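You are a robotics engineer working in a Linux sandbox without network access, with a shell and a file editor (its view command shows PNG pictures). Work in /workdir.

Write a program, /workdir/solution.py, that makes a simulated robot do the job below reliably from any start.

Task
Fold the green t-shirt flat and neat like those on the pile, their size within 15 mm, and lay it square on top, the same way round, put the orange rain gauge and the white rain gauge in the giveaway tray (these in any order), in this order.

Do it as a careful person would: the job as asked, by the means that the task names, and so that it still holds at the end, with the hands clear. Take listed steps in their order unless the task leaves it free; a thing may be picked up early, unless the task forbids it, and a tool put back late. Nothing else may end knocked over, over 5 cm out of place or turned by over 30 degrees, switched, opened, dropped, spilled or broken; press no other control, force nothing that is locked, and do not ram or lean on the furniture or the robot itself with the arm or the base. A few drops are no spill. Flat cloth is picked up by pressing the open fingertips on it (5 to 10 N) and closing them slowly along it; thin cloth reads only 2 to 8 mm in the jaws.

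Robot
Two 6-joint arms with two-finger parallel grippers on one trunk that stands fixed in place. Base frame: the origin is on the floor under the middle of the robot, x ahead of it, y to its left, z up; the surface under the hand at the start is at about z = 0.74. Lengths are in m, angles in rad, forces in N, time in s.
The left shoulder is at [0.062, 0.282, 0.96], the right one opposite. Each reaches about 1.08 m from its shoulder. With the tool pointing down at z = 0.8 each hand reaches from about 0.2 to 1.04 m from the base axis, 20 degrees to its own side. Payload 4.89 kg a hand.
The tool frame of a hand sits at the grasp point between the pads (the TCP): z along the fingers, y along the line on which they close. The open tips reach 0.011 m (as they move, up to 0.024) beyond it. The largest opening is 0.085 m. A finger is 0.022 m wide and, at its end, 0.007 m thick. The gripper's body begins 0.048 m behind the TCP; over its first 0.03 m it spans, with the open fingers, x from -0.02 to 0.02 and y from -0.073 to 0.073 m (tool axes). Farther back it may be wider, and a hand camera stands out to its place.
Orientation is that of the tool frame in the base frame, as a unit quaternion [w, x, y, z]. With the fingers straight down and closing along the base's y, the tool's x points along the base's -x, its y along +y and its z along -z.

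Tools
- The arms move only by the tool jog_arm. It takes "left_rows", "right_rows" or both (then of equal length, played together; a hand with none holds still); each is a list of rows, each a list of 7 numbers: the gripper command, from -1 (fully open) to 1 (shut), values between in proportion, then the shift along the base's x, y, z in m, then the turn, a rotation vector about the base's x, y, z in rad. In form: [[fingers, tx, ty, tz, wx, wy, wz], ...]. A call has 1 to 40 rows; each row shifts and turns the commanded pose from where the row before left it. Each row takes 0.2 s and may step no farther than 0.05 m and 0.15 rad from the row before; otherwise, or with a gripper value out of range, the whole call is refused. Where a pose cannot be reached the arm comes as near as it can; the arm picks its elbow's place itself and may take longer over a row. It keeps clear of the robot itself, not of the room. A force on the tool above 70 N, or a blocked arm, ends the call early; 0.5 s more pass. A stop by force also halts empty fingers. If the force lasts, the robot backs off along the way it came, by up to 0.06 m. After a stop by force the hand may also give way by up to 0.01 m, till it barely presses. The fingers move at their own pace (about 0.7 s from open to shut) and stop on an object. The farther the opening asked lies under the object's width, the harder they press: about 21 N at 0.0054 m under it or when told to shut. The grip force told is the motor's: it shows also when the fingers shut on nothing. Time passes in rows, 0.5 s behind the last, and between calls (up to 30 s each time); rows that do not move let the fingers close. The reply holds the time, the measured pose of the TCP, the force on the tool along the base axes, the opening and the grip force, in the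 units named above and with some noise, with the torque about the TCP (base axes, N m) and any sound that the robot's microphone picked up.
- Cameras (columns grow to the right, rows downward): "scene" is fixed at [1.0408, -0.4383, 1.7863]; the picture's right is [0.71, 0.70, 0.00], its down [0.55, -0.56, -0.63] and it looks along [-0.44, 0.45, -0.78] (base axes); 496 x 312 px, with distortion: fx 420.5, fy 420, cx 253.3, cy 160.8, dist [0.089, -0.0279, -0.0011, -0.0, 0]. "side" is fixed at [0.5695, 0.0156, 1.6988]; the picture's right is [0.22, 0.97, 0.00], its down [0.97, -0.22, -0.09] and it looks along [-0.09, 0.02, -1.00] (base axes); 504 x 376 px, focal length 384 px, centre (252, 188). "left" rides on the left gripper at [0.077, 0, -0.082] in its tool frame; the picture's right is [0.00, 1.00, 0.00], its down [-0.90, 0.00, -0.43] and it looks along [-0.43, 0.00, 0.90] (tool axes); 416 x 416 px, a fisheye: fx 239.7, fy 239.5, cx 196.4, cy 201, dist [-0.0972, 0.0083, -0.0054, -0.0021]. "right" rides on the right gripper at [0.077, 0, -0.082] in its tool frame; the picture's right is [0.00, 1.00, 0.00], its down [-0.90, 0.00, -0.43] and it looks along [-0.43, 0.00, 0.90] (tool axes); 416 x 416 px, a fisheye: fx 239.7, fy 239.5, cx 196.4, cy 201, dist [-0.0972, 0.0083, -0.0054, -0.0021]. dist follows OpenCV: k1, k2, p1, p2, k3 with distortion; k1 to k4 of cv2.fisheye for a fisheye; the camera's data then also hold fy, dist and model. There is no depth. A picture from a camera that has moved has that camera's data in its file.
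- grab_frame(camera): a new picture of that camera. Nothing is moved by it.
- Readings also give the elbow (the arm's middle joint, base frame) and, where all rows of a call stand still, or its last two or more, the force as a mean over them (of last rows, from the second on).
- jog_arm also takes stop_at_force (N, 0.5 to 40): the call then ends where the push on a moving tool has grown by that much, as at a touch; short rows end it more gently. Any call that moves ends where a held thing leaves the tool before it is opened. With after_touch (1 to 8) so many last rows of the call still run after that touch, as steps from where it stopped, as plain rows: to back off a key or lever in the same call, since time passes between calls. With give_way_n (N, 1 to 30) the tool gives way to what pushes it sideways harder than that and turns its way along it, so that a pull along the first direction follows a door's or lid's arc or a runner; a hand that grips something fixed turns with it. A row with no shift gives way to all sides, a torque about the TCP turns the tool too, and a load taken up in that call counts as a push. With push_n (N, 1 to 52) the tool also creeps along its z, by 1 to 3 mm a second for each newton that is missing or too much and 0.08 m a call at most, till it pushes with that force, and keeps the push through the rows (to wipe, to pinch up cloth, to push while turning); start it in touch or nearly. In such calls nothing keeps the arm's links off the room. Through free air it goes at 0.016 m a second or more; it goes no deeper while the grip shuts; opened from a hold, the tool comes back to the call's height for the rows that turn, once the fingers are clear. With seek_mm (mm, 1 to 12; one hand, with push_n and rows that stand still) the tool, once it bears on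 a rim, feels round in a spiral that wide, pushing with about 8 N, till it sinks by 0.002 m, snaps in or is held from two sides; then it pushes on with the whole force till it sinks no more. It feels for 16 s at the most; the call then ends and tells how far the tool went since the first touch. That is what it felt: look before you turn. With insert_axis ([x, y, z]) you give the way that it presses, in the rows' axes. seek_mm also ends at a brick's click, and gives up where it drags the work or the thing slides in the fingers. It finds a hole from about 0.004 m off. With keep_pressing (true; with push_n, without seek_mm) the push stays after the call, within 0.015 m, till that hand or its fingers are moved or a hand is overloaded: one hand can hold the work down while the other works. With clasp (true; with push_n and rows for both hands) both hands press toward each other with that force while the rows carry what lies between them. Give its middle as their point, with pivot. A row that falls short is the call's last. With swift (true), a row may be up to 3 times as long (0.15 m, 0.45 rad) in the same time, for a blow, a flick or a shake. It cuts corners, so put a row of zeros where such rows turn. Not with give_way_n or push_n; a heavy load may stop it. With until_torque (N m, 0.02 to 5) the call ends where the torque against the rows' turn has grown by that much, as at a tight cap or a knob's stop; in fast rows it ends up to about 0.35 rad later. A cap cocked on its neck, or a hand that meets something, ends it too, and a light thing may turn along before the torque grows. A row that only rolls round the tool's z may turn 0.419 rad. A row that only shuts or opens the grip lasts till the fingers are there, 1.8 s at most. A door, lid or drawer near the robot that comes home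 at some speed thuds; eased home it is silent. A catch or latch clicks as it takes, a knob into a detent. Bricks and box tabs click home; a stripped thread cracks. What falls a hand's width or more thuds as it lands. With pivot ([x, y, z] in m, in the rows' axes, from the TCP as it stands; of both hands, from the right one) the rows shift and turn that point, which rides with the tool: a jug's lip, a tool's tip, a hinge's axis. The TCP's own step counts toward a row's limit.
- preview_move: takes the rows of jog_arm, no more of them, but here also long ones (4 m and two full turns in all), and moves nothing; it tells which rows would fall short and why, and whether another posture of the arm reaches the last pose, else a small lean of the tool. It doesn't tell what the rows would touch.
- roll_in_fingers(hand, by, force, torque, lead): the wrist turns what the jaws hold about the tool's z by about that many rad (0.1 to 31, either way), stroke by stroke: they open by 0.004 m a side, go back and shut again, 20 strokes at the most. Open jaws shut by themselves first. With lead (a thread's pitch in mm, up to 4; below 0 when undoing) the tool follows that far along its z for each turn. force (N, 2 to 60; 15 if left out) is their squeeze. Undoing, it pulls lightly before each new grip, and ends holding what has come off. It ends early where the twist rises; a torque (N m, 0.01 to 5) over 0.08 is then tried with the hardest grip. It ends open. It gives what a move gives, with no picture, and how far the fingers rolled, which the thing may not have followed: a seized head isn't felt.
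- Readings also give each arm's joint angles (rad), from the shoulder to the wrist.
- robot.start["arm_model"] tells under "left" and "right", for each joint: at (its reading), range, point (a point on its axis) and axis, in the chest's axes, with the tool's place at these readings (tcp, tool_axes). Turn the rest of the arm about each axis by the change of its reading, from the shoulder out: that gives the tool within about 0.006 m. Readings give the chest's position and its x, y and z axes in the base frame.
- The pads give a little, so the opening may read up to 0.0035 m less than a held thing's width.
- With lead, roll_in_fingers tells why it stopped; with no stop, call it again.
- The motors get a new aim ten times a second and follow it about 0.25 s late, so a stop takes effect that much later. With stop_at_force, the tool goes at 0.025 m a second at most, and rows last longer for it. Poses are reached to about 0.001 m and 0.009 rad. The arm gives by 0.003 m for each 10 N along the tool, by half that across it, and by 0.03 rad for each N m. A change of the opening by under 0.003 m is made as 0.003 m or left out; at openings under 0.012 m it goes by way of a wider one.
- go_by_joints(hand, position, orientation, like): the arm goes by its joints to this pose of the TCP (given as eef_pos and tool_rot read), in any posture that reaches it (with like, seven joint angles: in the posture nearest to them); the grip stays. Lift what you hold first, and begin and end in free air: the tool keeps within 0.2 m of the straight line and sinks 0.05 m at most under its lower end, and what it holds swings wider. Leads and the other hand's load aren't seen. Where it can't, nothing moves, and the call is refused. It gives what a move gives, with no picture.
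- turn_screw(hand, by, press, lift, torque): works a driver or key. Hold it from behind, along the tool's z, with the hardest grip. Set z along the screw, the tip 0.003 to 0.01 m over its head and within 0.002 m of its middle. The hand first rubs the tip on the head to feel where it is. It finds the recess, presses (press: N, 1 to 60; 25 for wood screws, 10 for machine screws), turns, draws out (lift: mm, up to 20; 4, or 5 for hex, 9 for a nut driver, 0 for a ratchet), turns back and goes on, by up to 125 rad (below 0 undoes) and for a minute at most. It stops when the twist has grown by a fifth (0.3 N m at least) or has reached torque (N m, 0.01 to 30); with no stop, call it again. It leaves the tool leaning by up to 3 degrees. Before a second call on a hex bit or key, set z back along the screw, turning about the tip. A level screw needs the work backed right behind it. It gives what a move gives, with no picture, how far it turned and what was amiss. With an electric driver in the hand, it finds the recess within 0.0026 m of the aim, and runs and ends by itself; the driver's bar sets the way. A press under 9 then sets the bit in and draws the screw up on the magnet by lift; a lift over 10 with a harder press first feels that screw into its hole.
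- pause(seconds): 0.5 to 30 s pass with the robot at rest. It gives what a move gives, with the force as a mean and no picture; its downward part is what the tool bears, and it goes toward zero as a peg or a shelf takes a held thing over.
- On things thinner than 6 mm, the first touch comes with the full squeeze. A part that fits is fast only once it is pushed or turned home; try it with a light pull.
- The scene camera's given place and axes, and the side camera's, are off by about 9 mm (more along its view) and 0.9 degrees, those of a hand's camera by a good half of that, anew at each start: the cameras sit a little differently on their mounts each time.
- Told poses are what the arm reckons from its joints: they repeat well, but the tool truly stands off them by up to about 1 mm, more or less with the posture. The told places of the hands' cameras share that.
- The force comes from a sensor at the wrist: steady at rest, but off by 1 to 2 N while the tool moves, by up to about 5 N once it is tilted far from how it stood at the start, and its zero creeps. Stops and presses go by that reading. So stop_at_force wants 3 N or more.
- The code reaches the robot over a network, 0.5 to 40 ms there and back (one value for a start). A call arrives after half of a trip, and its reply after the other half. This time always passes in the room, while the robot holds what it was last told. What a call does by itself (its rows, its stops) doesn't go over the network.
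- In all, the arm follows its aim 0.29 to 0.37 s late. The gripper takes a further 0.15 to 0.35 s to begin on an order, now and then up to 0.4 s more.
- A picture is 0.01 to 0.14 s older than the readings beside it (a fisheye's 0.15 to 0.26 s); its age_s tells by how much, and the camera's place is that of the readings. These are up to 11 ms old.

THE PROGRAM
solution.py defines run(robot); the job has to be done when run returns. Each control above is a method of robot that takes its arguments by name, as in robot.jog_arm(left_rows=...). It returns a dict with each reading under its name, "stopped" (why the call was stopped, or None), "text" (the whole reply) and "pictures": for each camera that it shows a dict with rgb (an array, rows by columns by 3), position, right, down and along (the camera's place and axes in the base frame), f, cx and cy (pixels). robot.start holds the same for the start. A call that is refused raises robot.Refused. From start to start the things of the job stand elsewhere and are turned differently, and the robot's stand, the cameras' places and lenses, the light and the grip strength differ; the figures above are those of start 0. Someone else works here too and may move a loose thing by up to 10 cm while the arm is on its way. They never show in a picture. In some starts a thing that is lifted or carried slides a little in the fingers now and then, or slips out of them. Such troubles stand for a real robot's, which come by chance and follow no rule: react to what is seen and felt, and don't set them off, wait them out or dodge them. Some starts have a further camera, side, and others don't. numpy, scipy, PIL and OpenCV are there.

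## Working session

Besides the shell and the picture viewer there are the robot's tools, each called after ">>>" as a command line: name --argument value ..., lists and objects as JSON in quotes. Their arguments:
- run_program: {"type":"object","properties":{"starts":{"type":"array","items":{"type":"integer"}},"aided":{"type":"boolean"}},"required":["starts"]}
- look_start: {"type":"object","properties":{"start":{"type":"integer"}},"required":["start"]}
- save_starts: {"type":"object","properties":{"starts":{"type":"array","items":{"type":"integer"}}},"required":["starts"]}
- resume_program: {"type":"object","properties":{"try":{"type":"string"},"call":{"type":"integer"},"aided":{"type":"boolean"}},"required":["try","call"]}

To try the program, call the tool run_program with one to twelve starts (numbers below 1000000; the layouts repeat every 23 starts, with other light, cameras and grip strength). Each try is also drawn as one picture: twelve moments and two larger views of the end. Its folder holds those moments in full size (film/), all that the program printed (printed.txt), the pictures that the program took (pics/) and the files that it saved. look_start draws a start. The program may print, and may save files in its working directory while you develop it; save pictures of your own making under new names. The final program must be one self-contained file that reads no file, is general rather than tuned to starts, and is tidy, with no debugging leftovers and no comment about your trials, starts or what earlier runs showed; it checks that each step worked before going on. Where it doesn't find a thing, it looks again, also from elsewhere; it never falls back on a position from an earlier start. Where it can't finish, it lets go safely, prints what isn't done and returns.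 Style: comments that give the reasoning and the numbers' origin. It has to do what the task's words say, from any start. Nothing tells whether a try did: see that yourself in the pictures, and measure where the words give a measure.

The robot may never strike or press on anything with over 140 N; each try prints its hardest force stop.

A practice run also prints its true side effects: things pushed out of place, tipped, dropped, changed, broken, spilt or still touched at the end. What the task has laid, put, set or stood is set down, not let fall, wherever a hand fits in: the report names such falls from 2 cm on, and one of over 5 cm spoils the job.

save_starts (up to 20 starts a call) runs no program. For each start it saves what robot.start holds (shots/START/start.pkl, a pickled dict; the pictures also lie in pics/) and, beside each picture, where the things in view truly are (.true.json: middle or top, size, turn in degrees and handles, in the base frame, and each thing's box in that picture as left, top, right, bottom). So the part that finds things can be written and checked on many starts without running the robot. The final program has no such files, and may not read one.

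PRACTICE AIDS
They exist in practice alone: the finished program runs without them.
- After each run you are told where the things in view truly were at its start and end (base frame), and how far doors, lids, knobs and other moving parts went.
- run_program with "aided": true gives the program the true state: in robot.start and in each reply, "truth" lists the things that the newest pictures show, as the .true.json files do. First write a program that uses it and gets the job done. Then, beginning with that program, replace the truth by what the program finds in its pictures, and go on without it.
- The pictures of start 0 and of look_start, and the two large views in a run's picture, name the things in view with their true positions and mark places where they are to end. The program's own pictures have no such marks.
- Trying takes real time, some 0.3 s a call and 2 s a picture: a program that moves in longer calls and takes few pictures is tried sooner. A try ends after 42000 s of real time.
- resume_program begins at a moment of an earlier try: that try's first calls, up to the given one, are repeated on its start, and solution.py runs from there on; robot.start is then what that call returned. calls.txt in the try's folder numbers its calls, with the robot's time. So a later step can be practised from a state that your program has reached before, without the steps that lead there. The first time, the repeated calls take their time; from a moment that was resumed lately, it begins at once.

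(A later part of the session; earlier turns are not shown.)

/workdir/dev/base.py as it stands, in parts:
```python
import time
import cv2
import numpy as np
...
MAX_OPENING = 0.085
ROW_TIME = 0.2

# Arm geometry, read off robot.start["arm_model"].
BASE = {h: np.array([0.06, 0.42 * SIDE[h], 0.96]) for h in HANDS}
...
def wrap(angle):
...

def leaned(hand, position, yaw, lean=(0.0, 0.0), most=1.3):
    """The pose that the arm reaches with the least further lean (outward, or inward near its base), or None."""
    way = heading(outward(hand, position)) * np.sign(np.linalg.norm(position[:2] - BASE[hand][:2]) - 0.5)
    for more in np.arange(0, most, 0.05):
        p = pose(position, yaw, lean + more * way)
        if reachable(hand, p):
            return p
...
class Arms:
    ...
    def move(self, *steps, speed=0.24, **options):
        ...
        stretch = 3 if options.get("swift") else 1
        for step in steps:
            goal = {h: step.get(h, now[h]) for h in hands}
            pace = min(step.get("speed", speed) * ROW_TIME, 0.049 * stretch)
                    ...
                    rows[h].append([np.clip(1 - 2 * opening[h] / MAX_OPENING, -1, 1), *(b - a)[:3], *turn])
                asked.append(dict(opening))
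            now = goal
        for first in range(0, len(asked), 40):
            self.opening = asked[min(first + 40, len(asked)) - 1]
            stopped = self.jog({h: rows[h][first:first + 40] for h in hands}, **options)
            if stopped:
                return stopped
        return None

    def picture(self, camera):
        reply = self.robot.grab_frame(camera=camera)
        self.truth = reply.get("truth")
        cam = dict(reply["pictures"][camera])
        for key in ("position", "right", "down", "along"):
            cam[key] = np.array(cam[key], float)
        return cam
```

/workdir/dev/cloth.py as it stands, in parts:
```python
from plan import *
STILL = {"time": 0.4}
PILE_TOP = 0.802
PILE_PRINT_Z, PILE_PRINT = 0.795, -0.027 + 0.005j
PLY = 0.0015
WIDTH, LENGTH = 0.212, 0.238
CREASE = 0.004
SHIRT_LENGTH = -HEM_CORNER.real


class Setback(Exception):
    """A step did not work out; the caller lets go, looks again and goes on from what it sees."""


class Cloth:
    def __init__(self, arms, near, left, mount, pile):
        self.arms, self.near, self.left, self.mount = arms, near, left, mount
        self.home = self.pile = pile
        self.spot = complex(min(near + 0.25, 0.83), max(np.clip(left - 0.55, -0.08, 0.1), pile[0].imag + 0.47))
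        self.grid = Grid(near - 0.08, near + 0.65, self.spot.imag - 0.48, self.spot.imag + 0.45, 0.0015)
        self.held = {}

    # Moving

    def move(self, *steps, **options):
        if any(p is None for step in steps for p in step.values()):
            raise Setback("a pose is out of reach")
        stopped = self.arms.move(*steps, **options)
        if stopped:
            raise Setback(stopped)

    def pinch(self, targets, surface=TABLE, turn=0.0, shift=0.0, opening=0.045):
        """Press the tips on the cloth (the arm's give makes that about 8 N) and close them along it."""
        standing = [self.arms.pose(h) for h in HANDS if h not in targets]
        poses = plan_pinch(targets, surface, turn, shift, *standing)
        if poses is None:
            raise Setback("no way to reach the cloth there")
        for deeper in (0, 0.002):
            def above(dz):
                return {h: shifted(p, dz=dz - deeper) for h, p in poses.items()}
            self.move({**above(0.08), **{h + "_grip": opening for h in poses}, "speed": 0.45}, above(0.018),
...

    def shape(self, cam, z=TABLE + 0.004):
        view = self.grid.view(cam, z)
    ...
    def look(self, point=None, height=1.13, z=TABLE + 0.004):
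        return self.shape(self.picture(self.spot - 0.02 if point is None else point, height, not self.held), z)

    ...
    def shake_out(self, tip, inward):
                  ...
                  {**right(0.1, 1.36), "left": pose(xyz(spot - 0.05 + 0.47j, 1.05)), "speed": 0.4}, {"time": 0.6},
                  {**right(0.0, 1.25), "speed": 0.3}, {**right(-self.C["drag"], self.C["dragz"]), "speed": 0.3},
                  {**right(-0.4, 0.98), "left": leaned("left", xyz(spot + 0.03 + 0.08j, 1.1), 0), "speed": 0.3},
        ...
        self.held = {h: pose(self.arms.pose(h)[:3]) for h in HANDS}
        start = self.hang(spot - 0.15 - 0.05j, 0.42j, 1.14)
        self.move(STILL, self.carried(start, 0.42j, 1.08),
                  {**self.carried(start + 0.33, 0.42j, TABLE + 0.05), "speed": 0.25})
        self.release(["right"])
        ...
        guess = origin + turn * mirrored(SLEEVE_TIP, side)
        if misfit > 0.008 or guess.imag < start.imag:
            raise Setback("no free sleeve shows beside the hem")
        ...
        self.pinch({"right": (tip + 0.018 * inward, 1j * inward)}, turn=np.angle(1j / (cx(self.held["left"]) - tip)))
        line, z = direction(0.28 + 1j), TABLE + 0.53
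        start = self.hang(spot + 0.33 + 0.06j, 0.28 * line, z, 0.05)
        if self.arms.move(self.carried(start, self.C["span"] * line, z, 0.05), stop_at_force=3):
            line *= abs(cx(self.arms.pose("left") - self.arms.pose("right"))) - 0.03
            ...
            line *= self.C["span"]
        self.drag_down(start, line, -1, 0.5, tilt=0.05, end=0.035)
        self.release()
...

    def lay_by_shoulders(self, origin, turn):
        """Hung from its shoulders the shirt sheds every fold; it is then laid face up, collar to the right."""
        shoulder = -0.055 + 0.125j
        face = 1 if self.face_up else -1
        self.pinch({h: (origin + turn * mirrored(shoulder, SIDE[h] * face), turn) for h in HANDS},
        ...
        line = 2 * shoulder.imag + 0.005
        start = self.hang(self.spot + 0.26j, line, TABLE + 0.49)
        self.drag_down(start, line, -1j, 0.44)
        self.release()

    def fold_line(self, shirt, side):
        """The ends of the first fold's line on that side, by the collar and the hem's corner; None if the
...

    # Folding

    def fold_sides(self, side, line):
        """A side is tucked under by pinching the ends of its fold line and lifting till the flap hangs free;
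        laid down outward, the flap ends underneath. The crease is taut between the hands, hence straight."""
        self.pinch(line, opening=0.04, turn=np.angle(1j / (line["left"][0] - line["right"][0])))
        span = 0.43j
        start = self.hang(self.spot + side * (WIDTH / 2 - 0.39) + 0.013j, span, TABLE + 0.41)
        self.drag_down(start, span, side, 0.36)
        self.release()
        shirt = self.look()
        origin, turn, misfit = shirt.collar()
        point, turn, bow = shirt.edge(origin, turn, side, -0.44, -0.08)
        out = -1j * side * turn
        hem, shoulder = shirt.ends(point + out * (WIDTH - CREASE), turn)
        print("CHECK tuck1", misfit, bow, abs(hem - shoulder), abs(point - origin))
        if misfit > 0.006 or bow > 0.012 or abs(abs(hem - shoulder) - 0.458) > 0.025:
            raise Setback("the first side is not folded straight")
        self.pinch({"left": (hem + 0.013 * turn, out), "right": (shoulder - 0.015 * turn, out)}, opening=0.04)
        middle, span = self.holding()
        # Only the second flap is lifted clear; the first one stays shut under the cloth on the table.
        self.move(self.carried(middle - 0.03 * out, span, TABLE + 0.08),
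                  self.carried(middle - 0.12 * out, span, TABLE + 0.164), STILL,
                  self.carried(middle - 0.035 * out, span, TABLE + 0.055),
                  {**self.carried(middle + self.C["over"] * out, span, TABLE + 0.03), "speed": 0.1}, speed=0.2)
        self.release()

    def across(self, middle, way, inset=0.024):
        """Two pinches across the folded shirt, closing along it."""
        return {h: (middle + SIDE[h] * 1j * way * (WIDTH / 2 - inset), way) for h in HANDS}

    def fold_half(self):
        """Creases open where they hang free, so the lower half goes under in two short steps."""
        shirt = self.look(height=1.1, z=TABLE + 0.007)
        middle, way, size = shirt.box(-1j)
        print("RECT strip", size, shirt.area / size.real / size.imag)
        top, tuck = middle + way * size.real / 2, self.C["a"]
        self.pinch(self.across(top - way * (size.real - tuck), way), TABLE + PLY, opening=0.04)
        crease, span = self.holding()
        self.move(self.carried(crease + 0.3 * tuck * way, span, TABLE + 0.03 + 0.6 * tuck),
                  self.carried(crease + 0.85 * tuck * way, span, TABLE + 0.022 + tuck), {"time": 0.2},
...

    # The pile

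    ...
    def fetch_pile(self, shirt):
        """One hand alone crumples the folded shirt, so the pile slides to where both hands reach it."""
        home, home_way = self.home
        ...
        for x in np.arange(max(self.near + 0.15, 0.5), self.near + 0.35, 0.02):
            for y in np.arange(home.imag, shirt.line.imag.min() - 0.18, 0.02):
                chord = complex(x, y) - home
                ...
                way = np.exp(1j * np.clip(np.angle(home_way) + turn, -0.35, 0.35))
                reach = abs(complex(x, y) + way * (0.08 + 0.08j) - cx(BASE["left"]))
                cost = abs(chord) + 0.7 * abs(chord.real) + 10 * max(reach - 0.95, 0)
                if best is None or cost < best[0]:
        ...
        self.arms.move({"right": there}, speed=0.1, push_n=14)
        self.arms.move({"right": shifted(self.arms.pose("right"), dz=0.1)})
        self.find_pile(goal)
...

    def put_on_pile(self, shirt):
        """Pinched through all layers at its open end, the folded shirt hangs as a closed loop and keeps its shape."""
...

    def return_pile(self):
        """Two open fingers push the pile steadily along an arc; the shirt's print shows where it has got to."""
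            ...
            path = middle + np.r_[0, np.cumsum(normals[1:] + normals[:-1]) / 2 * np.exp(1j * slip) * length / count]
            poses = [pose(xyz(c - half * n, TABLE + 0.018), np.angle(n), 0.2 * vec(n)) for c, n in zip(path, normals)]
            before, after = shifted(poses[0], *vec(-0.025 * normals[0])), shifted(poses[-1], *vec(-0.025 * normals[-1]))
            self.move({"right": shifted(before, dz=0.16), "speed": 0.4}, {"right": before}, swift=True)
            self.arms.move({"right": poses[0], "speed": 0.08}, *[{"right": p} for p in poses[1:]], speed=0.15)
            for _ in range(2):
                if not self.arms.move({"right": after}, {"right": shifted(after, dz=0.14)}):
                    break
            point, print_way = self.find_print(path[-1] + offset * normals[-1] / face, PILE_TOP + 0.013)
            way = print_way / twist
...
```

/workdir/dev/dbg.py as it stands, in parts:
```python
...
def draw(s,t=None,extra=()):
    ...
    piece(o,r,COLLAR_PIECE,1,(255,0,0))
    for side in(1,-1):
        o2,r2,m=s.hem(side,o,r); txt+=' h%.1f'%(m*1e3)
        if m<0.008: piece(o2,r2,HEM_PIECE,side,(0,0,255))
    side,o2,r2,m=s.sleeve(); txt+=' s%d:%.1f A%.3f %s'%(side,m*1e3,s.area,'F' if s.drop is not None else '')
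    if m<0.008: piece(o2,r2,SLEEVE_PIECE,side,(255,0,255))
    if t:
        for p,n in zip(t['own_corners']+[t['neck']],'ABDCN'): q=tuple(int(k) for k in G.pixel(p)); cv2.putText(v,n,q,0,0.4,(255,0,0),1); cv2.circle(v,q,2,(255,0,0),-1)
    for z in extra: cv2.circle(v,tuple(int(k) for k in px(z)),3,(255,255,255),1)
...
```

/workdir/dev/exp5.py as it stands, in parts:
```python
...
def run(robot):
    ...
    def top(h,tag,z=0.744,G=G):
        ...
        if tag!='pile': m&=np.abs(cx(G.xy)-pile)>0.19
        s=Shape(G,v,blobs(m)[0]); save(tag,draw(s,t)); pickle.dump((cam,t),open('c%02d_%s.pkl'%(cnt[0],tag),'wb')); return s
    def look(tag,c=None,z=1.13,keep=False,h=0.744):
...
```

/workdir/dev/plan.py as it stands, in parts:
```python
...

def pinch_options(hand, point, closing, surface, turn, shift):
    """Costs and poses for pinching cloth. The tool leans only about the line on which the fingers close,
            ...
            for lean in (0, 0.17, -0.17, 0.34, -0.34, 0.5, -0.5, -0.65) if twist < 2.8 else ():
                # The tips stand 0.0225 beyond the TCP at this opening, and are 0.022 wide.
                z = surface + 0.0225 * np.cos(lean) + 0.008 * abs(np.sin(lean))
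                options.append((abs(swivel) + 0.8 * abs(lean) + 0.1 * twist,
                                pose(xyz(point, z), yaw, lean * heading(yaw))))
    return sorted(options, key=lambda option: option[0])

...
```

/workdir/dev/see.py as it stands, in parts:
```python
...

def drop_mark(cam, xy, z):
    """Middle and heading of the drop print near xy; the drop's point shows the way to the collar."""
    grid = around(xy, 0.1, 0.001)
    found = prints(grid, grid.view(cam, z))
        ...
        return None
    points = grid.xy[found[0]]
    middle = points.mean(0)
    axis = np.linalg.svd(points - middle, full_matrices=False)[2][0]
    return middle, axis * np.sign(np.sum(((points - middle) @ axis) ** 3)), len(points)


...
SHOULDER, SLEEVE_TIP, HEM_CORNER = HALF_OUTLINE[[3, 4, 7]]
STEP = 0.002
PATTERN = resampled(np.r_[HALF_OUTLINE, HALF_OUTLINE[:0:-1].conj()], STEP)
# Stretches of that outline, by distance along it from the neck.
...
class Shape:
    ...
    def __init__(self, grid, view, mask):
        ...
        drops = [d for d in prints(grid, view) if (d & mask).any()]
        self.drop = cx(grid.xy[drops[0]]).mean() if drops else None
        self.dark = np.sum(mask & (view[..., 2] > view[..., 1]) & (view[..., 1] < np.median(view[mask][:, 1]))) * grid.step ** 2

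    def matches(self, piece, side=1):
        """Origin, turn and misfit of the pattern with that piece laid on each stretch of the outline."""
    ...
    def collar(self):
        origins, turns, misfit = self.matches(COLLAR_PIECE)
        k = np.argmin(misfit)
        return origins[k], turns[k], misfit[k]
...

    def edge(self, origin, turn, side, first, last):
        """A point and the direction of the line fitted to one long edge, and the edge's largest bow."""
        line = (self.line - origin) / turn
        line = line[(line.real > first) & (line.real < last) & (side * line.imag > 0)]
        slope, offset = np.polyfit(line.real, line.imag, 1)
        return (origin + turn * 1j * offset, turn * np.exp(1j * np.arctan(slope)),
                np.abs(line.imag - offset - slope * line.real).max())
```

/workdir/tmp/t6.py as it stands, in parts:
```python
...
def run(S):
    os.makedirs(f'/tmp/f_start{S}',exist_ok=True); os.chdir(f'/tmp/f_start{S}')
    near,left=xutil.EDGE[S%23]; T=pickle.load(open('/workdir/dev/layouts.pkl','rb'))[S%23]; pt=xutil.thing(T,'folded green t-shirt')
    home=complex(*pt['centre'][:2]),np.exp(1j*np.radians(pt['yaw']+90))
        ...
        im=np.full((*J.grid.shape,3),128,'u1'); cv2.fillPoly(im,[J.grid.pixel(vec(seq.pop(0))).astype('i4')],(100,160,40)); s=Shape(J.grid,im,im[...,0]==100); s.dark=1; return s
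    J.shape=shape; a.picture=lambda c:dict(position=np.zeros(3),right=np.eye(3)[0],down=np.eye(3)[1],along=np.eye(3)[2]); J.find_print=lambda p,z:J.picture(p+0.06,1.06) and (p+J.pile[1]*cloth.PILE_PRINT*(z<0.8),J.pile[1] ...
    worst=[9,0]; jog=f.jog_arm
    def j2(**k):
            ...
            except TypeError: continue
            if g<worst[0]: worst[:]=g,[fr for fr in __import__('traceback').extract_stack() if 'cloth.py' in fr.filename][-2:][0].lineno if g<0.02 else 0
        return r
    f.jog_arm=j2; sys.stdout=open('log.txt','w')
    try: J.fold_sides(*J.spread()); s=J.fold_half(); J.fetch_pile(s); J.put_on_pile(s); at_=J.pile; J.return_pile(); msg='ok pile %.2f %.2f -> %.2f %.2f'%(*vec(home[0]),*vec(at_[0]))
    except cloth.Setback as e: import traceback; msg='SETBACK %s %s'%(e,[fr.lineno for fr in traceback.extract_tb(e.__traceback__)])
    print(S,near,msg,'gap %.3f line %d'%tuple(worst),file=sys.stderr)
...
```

View /workdir/tmp/m.png

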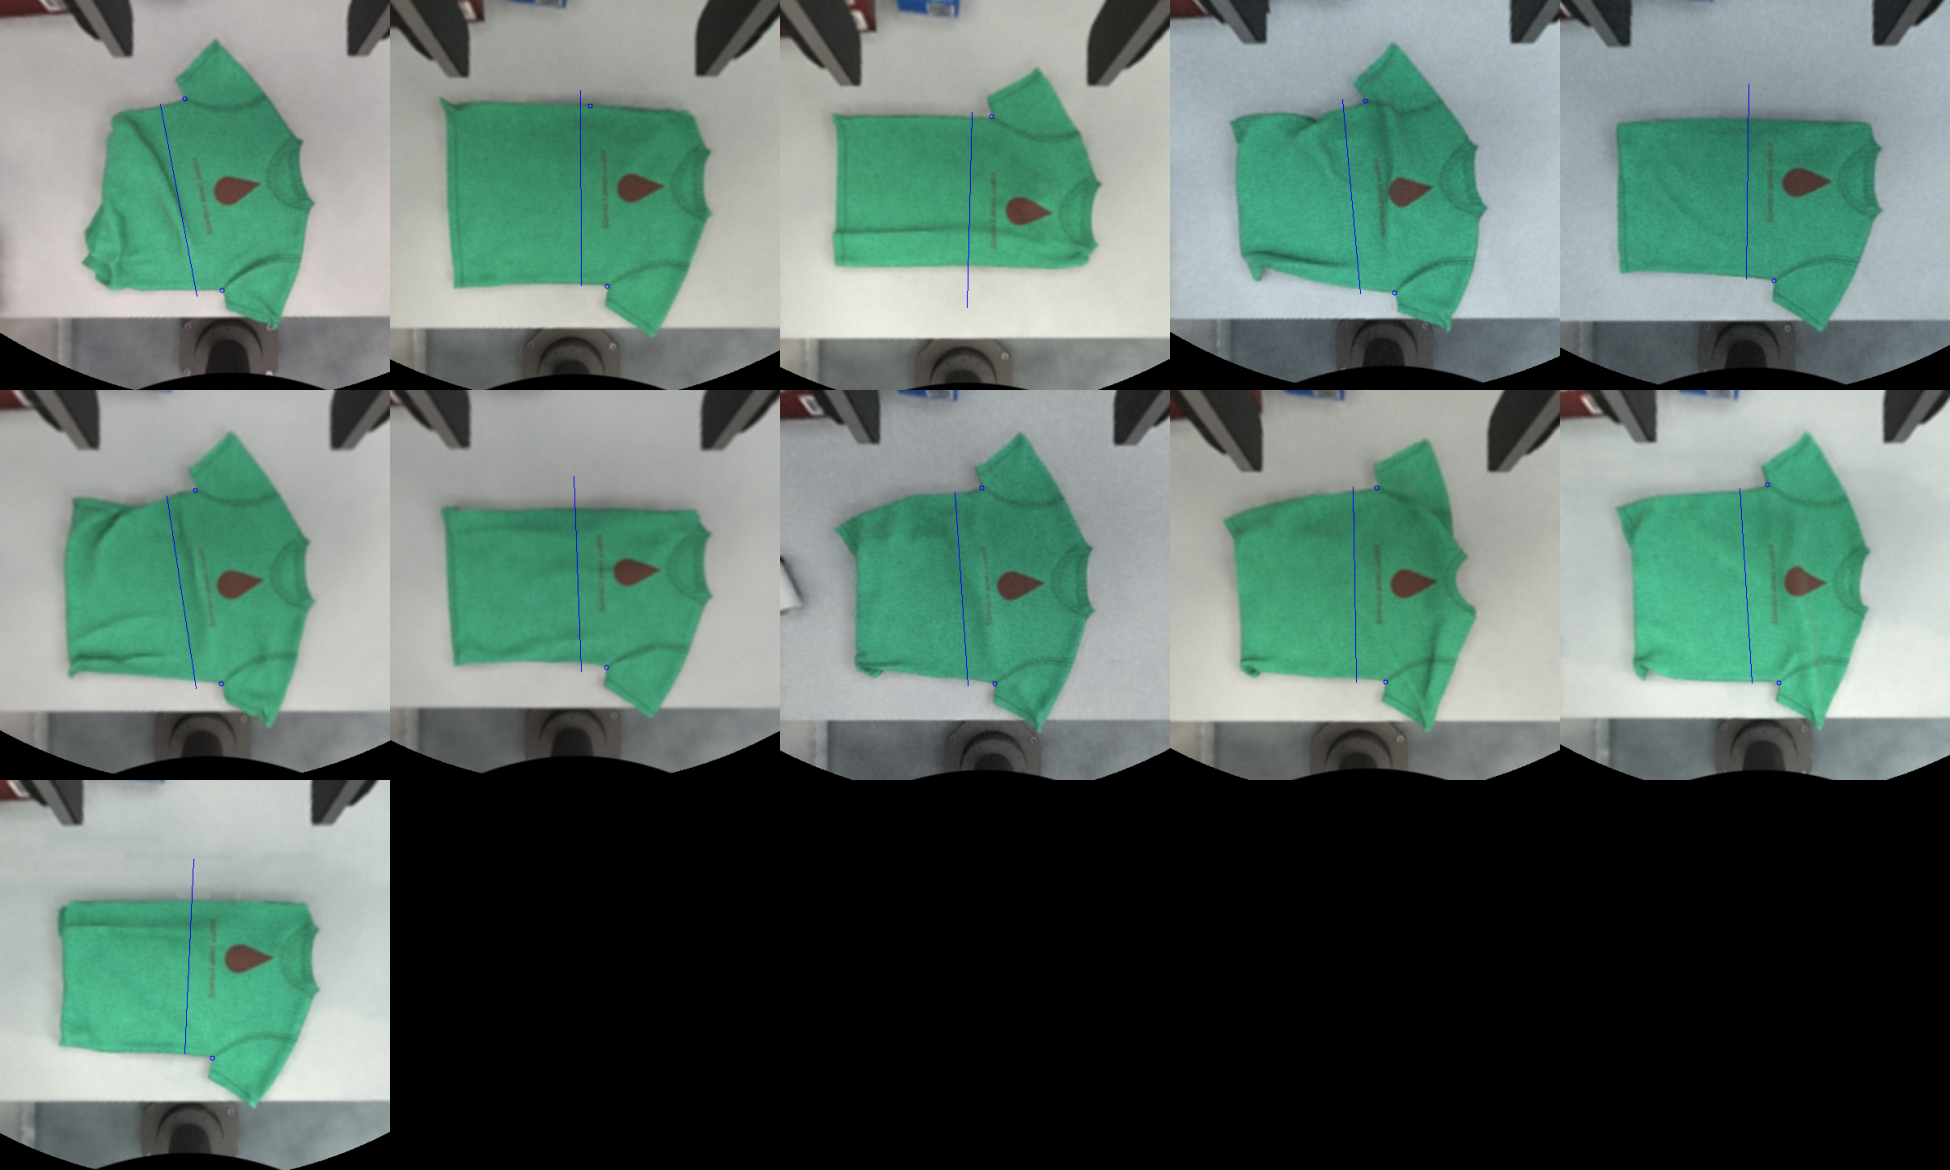

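```bash
cd /workdir && python - <<'E'
import sys; sys.path.insert(0,'tmp')
from sub import sub
sub('dev/base.py',
('import time\nimport cv2','import re\nimport time\nimport cv2'),
('ROW_TIME = 0.2\n','ROW_TIME = 0.2\nTIPS = 0.023  # nearly shut fingers end this far beyond the TCP\n'),
('''def leaned(hand, position, yaw, lean=(0.0, 0.0), most=1.3):
    """The pose that the arm reaches with the least further lean (outward, or inward near its base), or None."""
    way = heading(outward(hand, position)) * np.sign(np.linalg.norm(position[:2] - BASE[hand][:2]) - 0.5)
    for more in np.arange(0, most, 0.05):
        p = pose(position, yaw, lean + more * way)
''','''def advanced(p, distance):
    """The pose moved along its fingers."""
    return shifted(p, *rotation_of(p).apply(distance * UP))


def leaned(hand, position, yaw, lean=(0.0, 0.0), beyond=0.0):
    """The pose that the arm reaches with the least further lean (outward, or inward near its base), or None.
    position is that of the point which lies `beyond` the TCP."""
    way = heading(outward(hand, position)) * np.sign(np.linalg.norm(position[:2] - BASE[hand][:2]) - 0.5)
    for more in np.arange(0, 1.3, 0.05):
        p = advanced(pose(position, yaw, lean + more * way), -beyond)
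'''),
('''        for step in steps:
            goal''','''        for number, step in enumerate(steps):
            goal'''),
('asked.append(dict(opening))','asked.append((number, dict(opening)))'),
('''            self.opening = asked[min(first + 40, len(asked)) - 1]
            stopped = self.jog({h: rows[h][first:first + 40] for h in hands}, **options)
            if stopped:
                return stopped
        return None
''','''            stopped = self.jog({h: rows[h][first:first + 40] for h in hands}, **options)
            row = re.search(r"row (\\d+)", stopped or "")
            number, self.opening = asked[min(first + (int(row.group(1)) if row else 40), len(asked)) - 1]
            if stopped:
                self.left_over = steps[number:]
                return stopped
        # An arm that would meet the other one, or cannot reach, halts without a word.
        if any(np.linalg.norm((self.pose(h) - now[h])[:3]) > 0.025 for h in hands):
            return "an arm fell short"
        return None
'''))
sub('dev/plan.py',
('''                # The tips stand 0.0225 beyond the TCP at this opening, and are 0.022 wide.
                z = surface + 0.0225 * np.cos(lean) + 0.008 * abs(np.sin(lean))
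                options.append((abs(swivel) + 0.8 * abs(lean) + 0.1 * twist,
                                pose(xyz(point, z), yaw, lean * heading(yaw))))
''','''                # A leaning tip, 0.022 wide, meets the cloth with its corner.
                tips = pose(xyz(point, surface - 0.0005 + 0.008 * abs(np.sin(lean))), yaw, lean * heading(yaw))
                options.append((abs(swivel) + 0.8 * abs(lean) + 0.1 * twist, advanced(tips, -TIPS + 0.001)))
'''),
('''def pinch_options(''','''def least_gap(poses):
    """The least distance between the arms along straight moves through poses (pairs by hand)."""
    least = 1.0
    for a, b in zip(poses, poses[1:]):
        for k in np.linspace(0.125, 1, 8):
            between = {h: a[h] + k * (b[h] - a[h]) for h in HANDS}
            if all(arm_posture(h, p[:3], rotation_of(p)) for h, p in between.items()):
                least = min(least, gap(*[limbs(h, between[h]) for h in HANDS]))
    return least


def pinch_options('''))
sub('dev/see.py',
('''    points = grid.xy[found[0]]
    middle = points.mean(0)
    axis = np.linalg.svd(points - middle, full_matrices=False)[2][0]
    return middle, axis * np.sign(np.sum(((points - middle) @ axis) ** 3)), len(points)
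''','''    return drop_pose(grid.xy[found[0]])
'''),
('''def drop_mark(cam, xy, z):
    """Middle and heading of the drop print near xy; the drop's point shows the way to the collar."""
''','''def drop_pose(points):
    """Middle and direction of a drop print; the drop's point shows the way to the collar."""
    middle = points.mean(0)
    axis = np.linalg.svd(points - middle, full_matrices=False)[2][0]
    return middle, axis * np.sign(np.sum(((points - middle) @ axis) ** 3))


def drop_mark(cam, xy, z):
'''),
('''        self.drop = cx(grid.xy[drops[0]]).mean() if drops else None
''','''        self.drop, self.drop_way = cx(np.array(drop_pose(grid.xy[drops[0]]))) if drops else (None, None)
'''),
('''    def matches(self''','''    def lettering(self):
        """The middle of the line of small letters under the drop and the way from it to the collar, or None.
        The letters are not resolved, but their line is bluer than the cloth 8 mm above and below it."""
        if self.drop is None:
            return None
        ways, below = self.drop_way * np.exp(1j * np.arange(-0.3, 0.3, 0.005)), np.arange(0.035, 0.078, 0.001)
        places = self.drop + ways[:, None, None] * (1j * np.linspace(-0.07, 0.07, 57) - below[:, None])
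        columns, rows = np.moveaxis(self.grid.pixel(vec(places)), -1, 0)
        blue = np.sort(ndimage.map_coordinates(chroma(self.view)[2], [rows, columns], order=1))[..., :45].mean(-1)
        ridge = blue[:, 8:-8] - np.maximum(blue[:, :-16], blue[:, 16:])
        i, j = np.unravel_index(np.argmax(ridge), ridge.shape)
        return (self.drop - ways[i] * below[j + 8], ways[i]) if ridge[i, j] > 0.01 else None

    def matches(self'''),
('''        origins, turns, misfit = self.matches(COLLAR_PIECE)
        k =''','''        """The pattern's place by the collar, and the misfit; a print that shows must agree with it."""
        origins, turns, misfit = self.matches(COLLAR_PIECE)
        if self.drop is not None:
            misfit = misfit + 0.2 * np.maximum(np.abs(origins + turns * DROP - self.drop) - 0.025, 0)
        k ='''),
('STEP = 0.002\n','DROP, LETTERING = -0.139, -0.197\nSTEP = 0.002\n'),
('''    def edge(self, origin, turn, side, first, last):
        """A point and the direction of the line fitted to one long edge, and the edge's largest bow."""
        line = (self.line - origin) / turn
        line = line[(line.real > first) & (line.real < last) & (side * line.imag > 0)]
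        slope, offset = np.polyfit(line.real, line.imag, 1)
        return (origin + turn * 1j * offset, turn * np.exp(1j * np.arctan(slope)),
                np.abs(line.imag - offset - slope * line.real).max())
''','''    def edge(self, origin, out, half):
        """The line fitted to the edge that lies outward from origin: its middle, its normal and its largest bow."""
        across = np.linspace(-half, half, 21)
        depth = np.array([((self.ends(origin + 1j * out * a, out)[1] - origin) / out).real for a in across])
        slope, offset = np.polyfit(across, depth, 1)
        return origin + out * offset, out * np.exp(-1j * np.arctan(slope)), np.abs(depth - offset - slope * across).max()
'''))
s=open('dev/cloth.py').read()
head='''from plan import *
STILL = {"time": 0.4}
PILE_TOP = 0.802
PILE_PRINT_Z, PILE_PRINT = 0.795, -0.027 + 0.005j
PLY = 0.0015
WIDTH, LENGTH = 0.213, 0.24
SEAM = HEM_CORNER.imag


class Setback(Exception):
    """A step did not work out; the caller lets go, looks again and goes on from what it sees."""


class Cloth:
    def __init__(self, arms, near, left, mount, pile):
        self.arms, self.near, self.left, self.mount = arms, near, left, mount
        self.home = self.pile = pile
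        self.spot = complex(min(near + 0.25, 0.83), max(np.clip(left - 0.55, -0.08, 0.1), pile[0].imag + 0.47))
        self.grid = Grid(near - 0.08, near + 0.65, self.spot.imag - 0.48, self.spot.imag + 0.45, 0.0015)
        self.held = {}

    # Moving

    def move(self, *steps, **options):
        """Cloth shifting in the jaws can read as a loss; the opening tells whether it is one."""
        if any(p is None for step in steps for p in step.values()):
            raise Setback("a pose is out of reach")
        for _ in range(3):
            stopped = self.arms.move(*steps, **options)
            if not stopped:
                return
            if "left the tool" not in stopped or any(self.arms.width(h) < PLY for h in self.held):
                break
            steps = self.arms.left_over
        raise Setback(stopped)

    def travel(self, goals, *then, **grips):
        """Free hands go to their goals, together or one after the other, whichever keeps them farthest apart."""
        if any(p is None for p in goals.values()):
            raise Setback("a pose is out of reach")
        now = {h: self.arms.pose(h) for h in HANDS}
        plans = [[goals]] + [[{h: goals[h]}, goals] for h in goals if len(goals) == 2]
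        steps = max(plans, key=lambda plan: min(least_gap([now] + [{**now, **step} for step in plan]), 0.05))
        self.move(*[{**step, **grips, "speed": 0.55} for step in steps], *then, swift=True)

    def pinch(self, targets, surface=TABLE, turn=0.0, shift=0.0, opening=0.045):
        """Press the tips on the cloth (the arm's give makes that about 8 N) and close them along it."""
        standing = [self.arms.pose(h) for h in HANDS if h not in targets]
        poses = plan_pinch(targets, surface, turn, shift, *standing)
        if poses is None:
            raise Setback("no way to reach the cloth there")
        for deeper in (0, 0.002):
            def above(dz):
                return {h: shifted(p, dz=dz - deeper) for h, p in poses.items()}
            self.travel(above(0.08), above(0.018), {**above(0), "time": 0.4}, {h + "_grip": 0 for h in poses},
                        **{h + "_grip": opening for h in poses})
            if all(self.arms.width(h) > PLY for h in poses):
                self.held.update(poses)
                return
            self.release(poses)
        raise Setback("the fingers found no cloth")

    def release(self, hands=HANDS, opening=0.038):
        """Open, and draw the fingers back along themselves, which leaves the pinched fold where it lies."""
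        for hand in hands:
            self.held.pop(hand, None)
        back = {h: advanced(self.arms.pose(h), -0.035) for h in hands}
        self.move({h + "_grip": opening for h in hands}, {**back, "speed": 0.175},
                  {**{h: leaned(h, p[:3] + 0.05 * UP, p[3], p[4:]) for h, p in back.items()}, "speed": 0.4}, swift=True)

    def holding(self):
        """The middle between the two pinches, and the way from the right one to the left one."""
        left, right = (cx(advanced(self.held[h], TIPS)) for h in HANDS)
        return (left + right) / 2, left - right

    def carried(self, middle, line, z, tilt=0.0, lean=0j):
        """Poses with the fingertips at the ends of line; the tools turn along with the cloth."""
        turn = direction(line / self.holding()[1])
        for apart in (0, 0.1, 0.2, 0.3):
            poses = {h: leaned(h, xyz(middle + SIDE[h] * line / 2, z - SIDE[h] * tilt / 2), p[3] + np.angle(turn),
                               vec(cx(p[4:]) * turn + lean + (h == "right") * apart * direction(line)), TIPS)
                     for h, p in self.held.items()}
            if any(p is None for p in poses.values()) or gap(*[limbs(h, poses[h]) for h in HANDS]) > CLEARANCE:
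                break
        return poses

    def swung(self, first, last, tilt=0.0):
        """Steps from one (middle, line, height) to another along which the hands keep their distance."""
        (a, line, low), (b, end, high) = first, last
        shares = np.linspace(0, 1, 2 + int(abs(np.angle(end / line)) / 0.35 + abs(b - a) / 0.3))[1:]
        return [self.carried(a + k * (b - a), line * (end / line) ** k, low + k * (high - low), k * tilt) for k in shares]

    def hang(self, middle, line, z, tilt=0.0, first=0.1):
        """Lift the cloth to hang there, or as near to there as the arms reach; returns where."""
        while middle.real > 0.3 and any(p is None for p in self.carried(middle + 0.02, line, z, tilt).values()):
            middle -= 0.02
        start, was = self.holding()
        raised = start + 0.2 * (middle - start), was * direction(line / was) ** 0.1, TABLE + first
        self.move(self.carried(*raised), *self.swung(raised, (middle, line, z), tilt), {"time": 0.2}, speed=0.3, swift=True)
        return middle

    def drag_down(self, start, line, way, depth, slide, tilt=0.0, lean=0.0):
        """Lower hanging cloth at 45 degrees, so that it lies down behind the hands without a wrinkle;
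        the further slide draws the layers straight. Fingers that lean back lay the pinched fold down flat."""
        goal = start + way * (depth + slide)
        self.move(self.carried(start, line, TABLE + depth, tilt),
                  self.carried(goal - 0.07 * way, line, TABLE + 0.052, lean=-lean * way),
                  {**self.carried(goal, line, TABLE + 0.012, lean=-lean * way), "speed": 0.12})

    # Looking

    def picture(self, point, z):
        """The right hand's picture from above a point; the left hand stands aside unless it holds cloth."""
        goals = {"right": leaned("right", xyz(point, z), 0)}
        if not self.held:
            goals["left"] = pose(xyz(complex(max(self.spot.real - 0.05, 0.5), self.spot.imag + 0.45), 1.02))
        self.travel(goals, STILL, right_grip=MAX_OPENING)
        return remounted(self.arms.picture("right"), self.mount)

'''
a=s.index('    def shape(self'); b=s.index('    def fold_line(')
mid=s[a:b].replace('height, not self.held), z)','height), z)')
for x,y in [('0.42j, 1.14)','0.42j, 1.117)'),('0.42j, 1.08)','0.42j, 1.057)'),('0.42j, TABLE + 0.05)','0.42j, TABLE + 0.027)'),('misfit > 0.008','misfit > 0.012'),('TABLE + 0.53','TABLE + 0.507'),
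  ('-1, 0.5, tilt=0.05, end=0.035)','-1, 0.497, 0.033, tilt=0.05)'),('TABLE + 0.49)','TABLE + 0.467)'),('-1j, 0.44)','-1j, 0.437, 0.033)'),('-self.C["drag"], self.C["dragz"]','-0.26, 1.165'),
  ('self.C["span"]','0.335'),('lay_by_shoulders(self, origin, turn)','lay_by_shoulders(self, origin, turn, face_up)'),('self.face_up','face_up')]:
    assert x in mid,x; mid=mid.replace(x,y)
fold='''    # Folding

    def middle_line(self, shirt):
        """The pinches for the fold across the middle; None unless the shirt lies face up at its full width there."""
        mark = shirt.lettering()
        if mark is None or abs(np.angle(mark[1] / np.exp(-0.5j))) > 1.6:
            return None
        way = mark[1]
        middle = mark[0] - way * (self.C["fold"] + LETTERING)
        ends = dict(zip(("right", "left"), shirt.ends(middle, 1j * way)))
        below = abs(shirt.ends(middle, way)[0] - middle)
        print("CHECK middle", [abs(end - middle) for end in ends.values()], below)
        if any(not -0.016 < abs(end - middle) - SEAM < 0.03 for end in ends.values()) or below < 0.1:
            return None
        points = {h: end - SIDE[h] * 0.02j * way for h, end in ends.items()}
        return {h: (p, way) for h, p in points.items()} if min(p.real for p in points.values()) > self.near + 0.01 else None

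    def fold_half(self, line):
        """Pinched at both ends of a line and lifted, cloth hangs folded along it, and the fold is straight
        because it is taut. Laid down toward the hem, the lower half ends underneath."""
        self.pinch(line, opening=0.04, turn=np.angle(1 / (line["left"][0] - line["right"][0])))
        span, depth, slide = max(abs(self.holding()[1]), 2 * (SEAM - 0.018)), 0.23, self.C["slide"]
        fold = complex(min(self.near + 0.24, 0.82), self.spot.imag + 0.12)
        start = self.hang(fold - 1j * (depth + slide), span, TABLE + 0.28, first=0.2)
        self.drag_down(start, span, 1j, depth, slide, lean=self.C["lean1"])
        self.release(opening=0.03)

    def halved(self, shirt):
        """Middle of the fold, way to the collar and length of a shirt that is well folded in half, else None."""
        mark = shirt.lettering()
        if mark is None:
            return None
        fold, out, bow = shirt.edge(mark[0], -mark[1], 0.11)
        if abs(fold - mark[0]) > 0.1:
            return None
        # The collar's points make the length; beside them the hem should show beyond the sloping shoulders.
        reach = np.array([abs(shirt.ends(fold + 1j * out * a, out)[0] - fold - 1j * out * a) for a in (-0.1, -0.058, 0.058, 0.1)])
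        print("CHECK half", abs(fold - mark[0]), np.angle(-out / mark[1]), bow, reach, [abs(e - mark[0]) for e in shirt.ends(mark[0] + 0.03 * out, 1j * out)])
        if bow > 0.012 or abs(np.angle(-out / mark[1])) > 0.1 or abs(reach.max() - LENGTH - 0.004) > 0.025:
            return None
        return fold, -out, reach.max()

    def lay_on_pile(self, fold, way, length):
        """Hung from its left fold line the shirt is laid down in a Z: first the right sleeve and side, as far as
        the pile's right edge, and then the body back over them, with the left sleeve and side trailing beneath."""
        C = self.C
        out, ends = 1j * way, {"left": 0.016, "right": length - 0.043}
        pile, pile_way = self.pile
        self.pinch({h: (fold + way * ends[h] + out * C["line"], out) for h in HANDS}, TABLE + 2 * PLY,
                   np.angle(pile_way / way), pile - fold, opening=0.04)
        start, span = self.holding()
        line, left = span * pile_way / way, 1j * pile_way
        middle = pile + pile_way * ((ends["left"] + ends["right"] - length) / 2)

        def over(across, height, lean=0.0):
            return self.carried(middle + across * left, line, PILE_TOP + height, lean=-lean * left)
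        lifted = start - 0.2 * out, span, PILE_TOP + 0.39
        turn = C["turn"]
        self.move(self.carried(start - 0.03 * out, span, TABLE + 0.08), self.carried(*lifted),
                  *self.swung(lifted, (middle + (turn + 0.235) * left, line, lifted[2])), STILL, speed=0.3, swift=True)
        self.spy()
        self.move(over(turn + 0.235, 0.36), over(turn + 0.16, 0.33), over(turn, 0.17), {"time": 0.2},
                  over(-0.1, C["rise"]), over(C["end"] - 0.05, 0.05, C["lean2"]),
                  {**over(C["end"], 0.022, C["lean2"]), "speed": 0.09}, speed=0.2)
        self.release(opening=0.03)

    def fold_shirt(self):
        """Look, do the step that fits what is seen, and look again."""
        shirt = self.look(self.heap + 0.02, 1.05)
        for _ in range(self.C["rounds"]):
            try:
                half, line = self.halved(shirt), self.middle_line(shirt)
                origin, turn, misfit = shirt.collar()
                if half:
                    self.half_look(half)
                    self.fetch_pile(shirt)
                    self.lay_on_pile(*half)
                    return
                if line and not self.C.pop("shoulders", 0):
                    self.fold_half(line)
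                elif misfit < 0.006 and shirt.area > 0.12:
                    self.lay_by_shoulders(origin, turn, shirt.drop is not None or shirt.dark > 0.0003)
                else:
                    outer = shirt.line[shirt.line.imag > shirt.middle.imag] - shirt.middle
                    tip, inward = shirt.tip(direction(outer[np.argmax(np.abs(outer))]))
                    if abs(tip - cx(BASE["right"])) < 0.95:
                        self.shake_out(tip, inward)
                    else:
                        self.draw_nearer(tip, inward)
            except Setback as setback:
                print("Starting over:", setback)
                self.release()
            shirt = self.look()
        raise Setback("the shirt would not fold")

'''
c=s.index('    # The pile'); tail=s[c:]
a=tail.index('    def put_on_pile'); b=tail.index('    def return_pile'); tail=tail[:a]+tail[b:]
tail=tail.replace('"""One hand alone crumples the folded shirt, so the pile slides to where both hands reach it."""','"""It takes two hands to lay the shirt, so the pile slides to where both reach it."""')
tail=tail.replace('shirt.line.imag.min() - 0.18','shirt.line.imag.min() - 0.15').replace('way * (0.08 + 0.08j) - cx','way * (-0.105 + 0.0j) - cx').replace('reach - 0.95','reach - 0.89')
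tail=tail.replace('pose(xyz(c - half * n, TABLE + 0.018), np.angle(n), 0.2 * vec(n))','advanced(pose(xyz(c - half * n, TABLE + 0.012), np.angle(n), 0.4 * vec(n)), -0.011)')
tail=tail.replace('''            self.move({"right": shifted(before, dz=0.16), "speed": 0.4}, {"right": before}, swift=True)''','''            self.travel({"right": shifted(before, dz=0.16)}, {"right": before})''')
tail=tail.replace('''            for _ in range(2):
                if not self.arms.move({"right": after}, {"right": shifted(after, dz=0.14)}):
                    break
''','''            self.move({"right": after}, {"right": shifted(after, dz=0.14)})
''').replace('self.arms.move({"right": shifted(self.arms.pose("right"), dz=0.1)})','self.move({"right": shifted(self.arms.pose("right"), dz=0.1)})')
open('dev/cloth.py','w').write(head+mid+fold+tail)
E
cat > dev/hook.py <<'E'
"""Development wrapper: saves what the program sees, with the truth drawn in."""
from rig import *
import cloth, traceback
from cloth import *
class Dev(Cloth):
    def shape(self,cam,z=TABLE+0.004):
        f=sys._getframe(1); tag=(f.f_back if f.f_code.co_name=='look' else f).f_code.co_name
        t=shirt(self.arms,tag); s=Cloth.shape(self,cam,z); save(tag,draw(s,t)); pickle.dump((cam,t),open('c%02d_%s.pkl'%(cnt[0],tag),'wb')); return s
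    def spy(self):
        for c in('scene',):
            try: save('spy',self.arms.picture(c)['rgb'])
            except Exception: pass
        shirt(self.arms,'spy')
    def find_print(self,point,z):
        cam=self.picture(point+0.06,1.06); t=thing(self.arms.truth,'green t-shirt'); p=thing(self.arms.truth,'folded green t-shirt'); print('TRUTH',p and (p['centre'],p['yaw']),t)
        G=around(vec(point),0.19,0.001); v=G.view(cam,z)
        if t and z>0.8:
            c,u=self.pile; R=c+u*np.array([-.122-.1075j,.122-.1075j,.122+.1075j,-.122+.1075j])
            for q in R: cv2.circle(v,tuple(int(k) for k in G.pixel(vec(q))),2,(0,0,255),-1)
            for q,n in zip(t['own_corners']+[t['neck']],'ABDCN'): q=tuple(int(k) for k in G.pixel(q)); cv2.putText(v,n,q,0,0.4,(255,0,0),1); cv2.circle(v,q,2,(255,0,0),-1)
            K=(cx(np.array(t['corners']))-c)/u; print('RESULT corners',np.round(K,3),'sides',np.round(np.abs(K-np.roll(K,1)),3),'own',np.round((cx(np.array(t['own_corners']+[t['neck']]))-c)/u,3),'top',t['top_z'])
        save('pile' if z<0.8 else 'laid',v); pickle.dump((cam,t,self.pile),open('c%02d_pile.pkl'%cnt[0],'wb'))
        m=drop_mark(cam,vec(point),z)
        if m is None: raise Setback('no print')
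        return cx(m[0]),cx(m[1])
    def oblique(self,c=None,u=None,z=0.9,ks=(1,1j,-1j,-1)):
        if c is None: c,u=self.pile
        V=[]; K=[]
        for k in ks:
            n=u*k; p=pose(xyz(c-0.19*n,z),outward('right',vec(c))+wrap(np.angle(n)-outward('right',vec(c))),0.5*vec(n))
            if reachable('right',p):
                self.arms.move({'right':shifted(self.arms.pose('right'),dz=0.05)},{'right':shifted(p,dz=0.1)},{'right':p},STILL,speed=0.5,swift=True); K.append(self.arms.picture('right')); V.append(K[-1]['rgb'][::-1,::-1][130:330,50:380])
        if V: save('oblique',np.vstack(V)); pickle.dump((K,self.mount,c,u),open('o%02d.pkl'%cnt[0],'wb'))
        self.arms.move({'right':shifted(self.arms.pose('right'),dz=0.12)})
    def half_look(self,half): self.oblique(half[0]+0.12*half[1],half[1],0.85,(1j,))
E
python - <<'E'
import sys; sys.path.insert(0,'/workdir/tmp')
from sub import sub
sub('/workdir/dev/dbg.py',('''    for side in(1,-1):
        o2,r2,m=s.hem(side,o,r); txt+=' h%.1f'%(m*1e3)
        if m<0.008: piece(o2,r2,HEM_PIECE,side,(0,0,255))
''','''    L=s.lettering()
    if L: cv2.polylines(v,[px(L[0]+L[1]*np.array([0.07j,-0.07j,0,0.2]))],False,(0,0,255),1)
'''))
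E
cat > solution.py <<'E'
import sys; sys.path.insert(0,'/workdir/dev')
from hook import *
B=dict(fold=0.24,slide=0.08,lean1=0.5,line=0.104,turn=-0.16,rise=0.17,end=0.088,lean2=0.55,rounds=5)
CFG={9:{**B},21:{**B,'turn':-0.14,'rise':0.185},26:{**B,'lean1':0,'lean2':0.0},0:{**B,'rise':0.15,'slide':0.12},4:{**B,'turn':-0.145,'end':0.08},17:{**B,'shoulders':1}}
def run(robot):
    logto(); a=Arms(robot); S=start_no(); near,left=EDGE[S%23]
    T=list(survey(a)); e,pile,pu=calibrate(a,at(thing(T,'folded green t-shirt')['centre'],0.8))
    a.move({'right':pose([0.55,-0.5,1.15])},speed=0.5,swift=True); clear2(a,T)
    J=Dev(a,near,left,e,(pile,pu)); J.C=CFG[S]; J.heap=cx(np.array(thing(T,'green t-shirt')['centre']))
    try:
        J.fold_shirt(); J.find_print(J.pile[0],0.815); J.oblique(); J.return_pile()
    except Exception: print('FAIL',traceback.format_exc())
E
python - <<'E'
import sys; sys.path.insert(0,'/workdir/tmp')
from sub import sub
s=open('/workdir/tmp/t6.py').read()
a=s.index('    seq=['); b=s.index('    J.shape=shape')
s=s[:a]+'''    xc=J.spot.real-0.01; ff=complex(min(near+0.24,0.82),J.spot.imag+0.13)
    seq=[(J.heap+np.array([0.15j,0.1,-0.1j,-0.1]),None),(J.spot+np.array([0,-0.3j+0.08,-0.3j-0.1]),None),(J.spot-0.085-0.14j+clip(1,-1,0.15)*np.exp(-2.7j),None),(flat(P,-0.01+0.06j),xc+1j*(J.spot.imag+0.018)),(ff-0.24j-1j*clip(0.24,-1,1),ff-0.043j)]
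    if J.C.get('shoulders'): seq.insert(3,seq[3])
    J.C=dict(J.C); J.half_look=lambda h:0
    def shape(cam,z=0):
        Z,L=seq.pop(0)
        im=np.full((*J.grid.shape,3),128,'u1'); cv2.fillPoly(im,[J.grid.pixel(vec(Z)).astype('i4')],(100,160,40)); s=Shape(J.grid,im,im[...,0]==100); s.dark=1; s.lettering=lambda:L and (L,-1j); return s
'''+s[b:]
s=s.replace("J.fold_sides(*J.spread()); s=J.fold_half(); J.fetch_pile(s); J.put_on_pile(s);","J.fold_shirt();")
s=s.replace("    except cloth.Setback as e:","    except (cloth.Setback,IndexError) as e:")
s=s.replace("    f.jog_arm=j2;","""    rel=J.release
    def r2(*x,**k):
        if sys.exc_info()[1]: import traceback; print(S,'SETBACK',sys.exc_info()[1],[fr.lineno for fr in traceback.extract_tb(sys.exc_info()[2])],file=sys.stderr); raise IndexError
        rel(*x,**k)
    J.release=r2
    f.jog_arm=j2;""")
s=s.replace("[fr for fr in __import__('traceback').extract_stack() if 'cloth.py' in fr.filename][-2:][0].lineno","[fr for fr in __import__('traceback').extract_stack() if 'cloth.py' in fr.filename][:2][-1].lineno")
open('/workdir/tmp/t6.py','w').write(s)
E
python tmp/t6.py $(seq 0 22) 2>&1 | awk '!/UNREACH/{print} /UNREACH/{n++} END{print n" unreach"}'
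```

```text
0 0.4 ok pile 0.65 -0.53 -> 0.63 -0.33 gap 0.030 line 0
1 0.3 ok pile 0.51 -0.61 -> 0.52 -0.39 gap 0.035 line 0
2 0.55 ok pile 0.86 -0.69 -> 0.70 -0.35 gap 0.019 line 216
3 SETBACK a pose is out of reach [269, 254, 27]
3 0.4 SETBACK  [34, 284, 30] gap 0.031 line 0
4 0.4 ok pile 0.69 -0.65 -> 0.61 -0.31 gap 0.030 line 0
5 0.6 ok pile 0.93 -0.56 -> 0.75 -0.26 gap 0.027 line 0
6 0.25 ok pile 0.48 -0.56 -> 0.50 -0.42 gap 0.034 line 0
7 0.3 ok pile 0.60 -0.58 -> 0.58 -0.36 gap 0.030 line 0
8 0.2 ok pile 0.47 -0.72 -> 0.50 -0.40 gap 0.001 line 254
9 0.35 ok pile 0.57 -0.65 -> 0.56 -0.39 gap 0.030 line 0
10 0.2 ok pile 0.47 -0.32 -> 0.50 -0.32 gap -0.010 line 254
11 0.4 ok pile 0.68 -0.50 -> 0.67 -0.30 gap 0.028 line 0
12 0.45 ok pile 0.63 -0.78 -> 0.62 -0.34 gap 0.035 line 0
13 0.4 ok pile 0.65 -0.49 -> 0.63 -0.33 gap 0.028 line 0
14 0.25 ok pile 0.50 -0.65 -> 0.50 -0.41 gap 0.012 line 254
15 0.4 ok pile 0.68 -0.47 -> 0.67 -0.29 gap 0.008 line 254
16 0.25 ok pile 0.54 -0.50 -> 0.54 -0.40 gap 0.028 line 0
17 0.25 ok pile 0.57 -0.77 -> 0.58 -0.35 gap 0.032 line 0
18 0.25 ok pile 0.44 -0.55 -> 0.50 -0.41 gap 0.032 line 0
19 SETBACK a pose is out of reach [269, 254, 27]
19 0.65 SETBACK  [34, 284, 30] gap 0.025 line 0
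20 SETBACK no way to reach the cloth there [279, 148, 51]
20 0.6 SETBACK  [34, 284, 30] gap 0.276 line 0
21 0.35 ok pile 0.54 -0.67 -> 0.54 -0.39 gap 0.029 line 0
22 0.55 ok pile 0.80 -0.72 -> 0.70 -0.34 gap 0.019 line 216
16 unreach
```

```bash
cd /workdir && sed -i "s/,26:{/,7:{/" solution.py && python tmp/t6.py
```

```text
9 0.35 ok pile 0.57 -0.65 -> 0.56 -0.39 gap 0.030 line 0
21 0.35 ok pile 0.54 -0.67 -> 0.54 -0.39 gap 0.029 line 0
7 0.3 ok pile 0.60 -0.58 -> 0.58 -0.36 gap 0.030 line 0
0 0.4 ok pile 0.65 -0.53 -> 0.63 -0.33 gap 0.030 line 0
4 0.4 ok pile 0.69 -0.65 -> 0.61 -0.31 gap 0.030 line 0
17 0.25 ok pile 0.57 -0.77 -> 0.58 -0.35 gap 0.032 line 0
```

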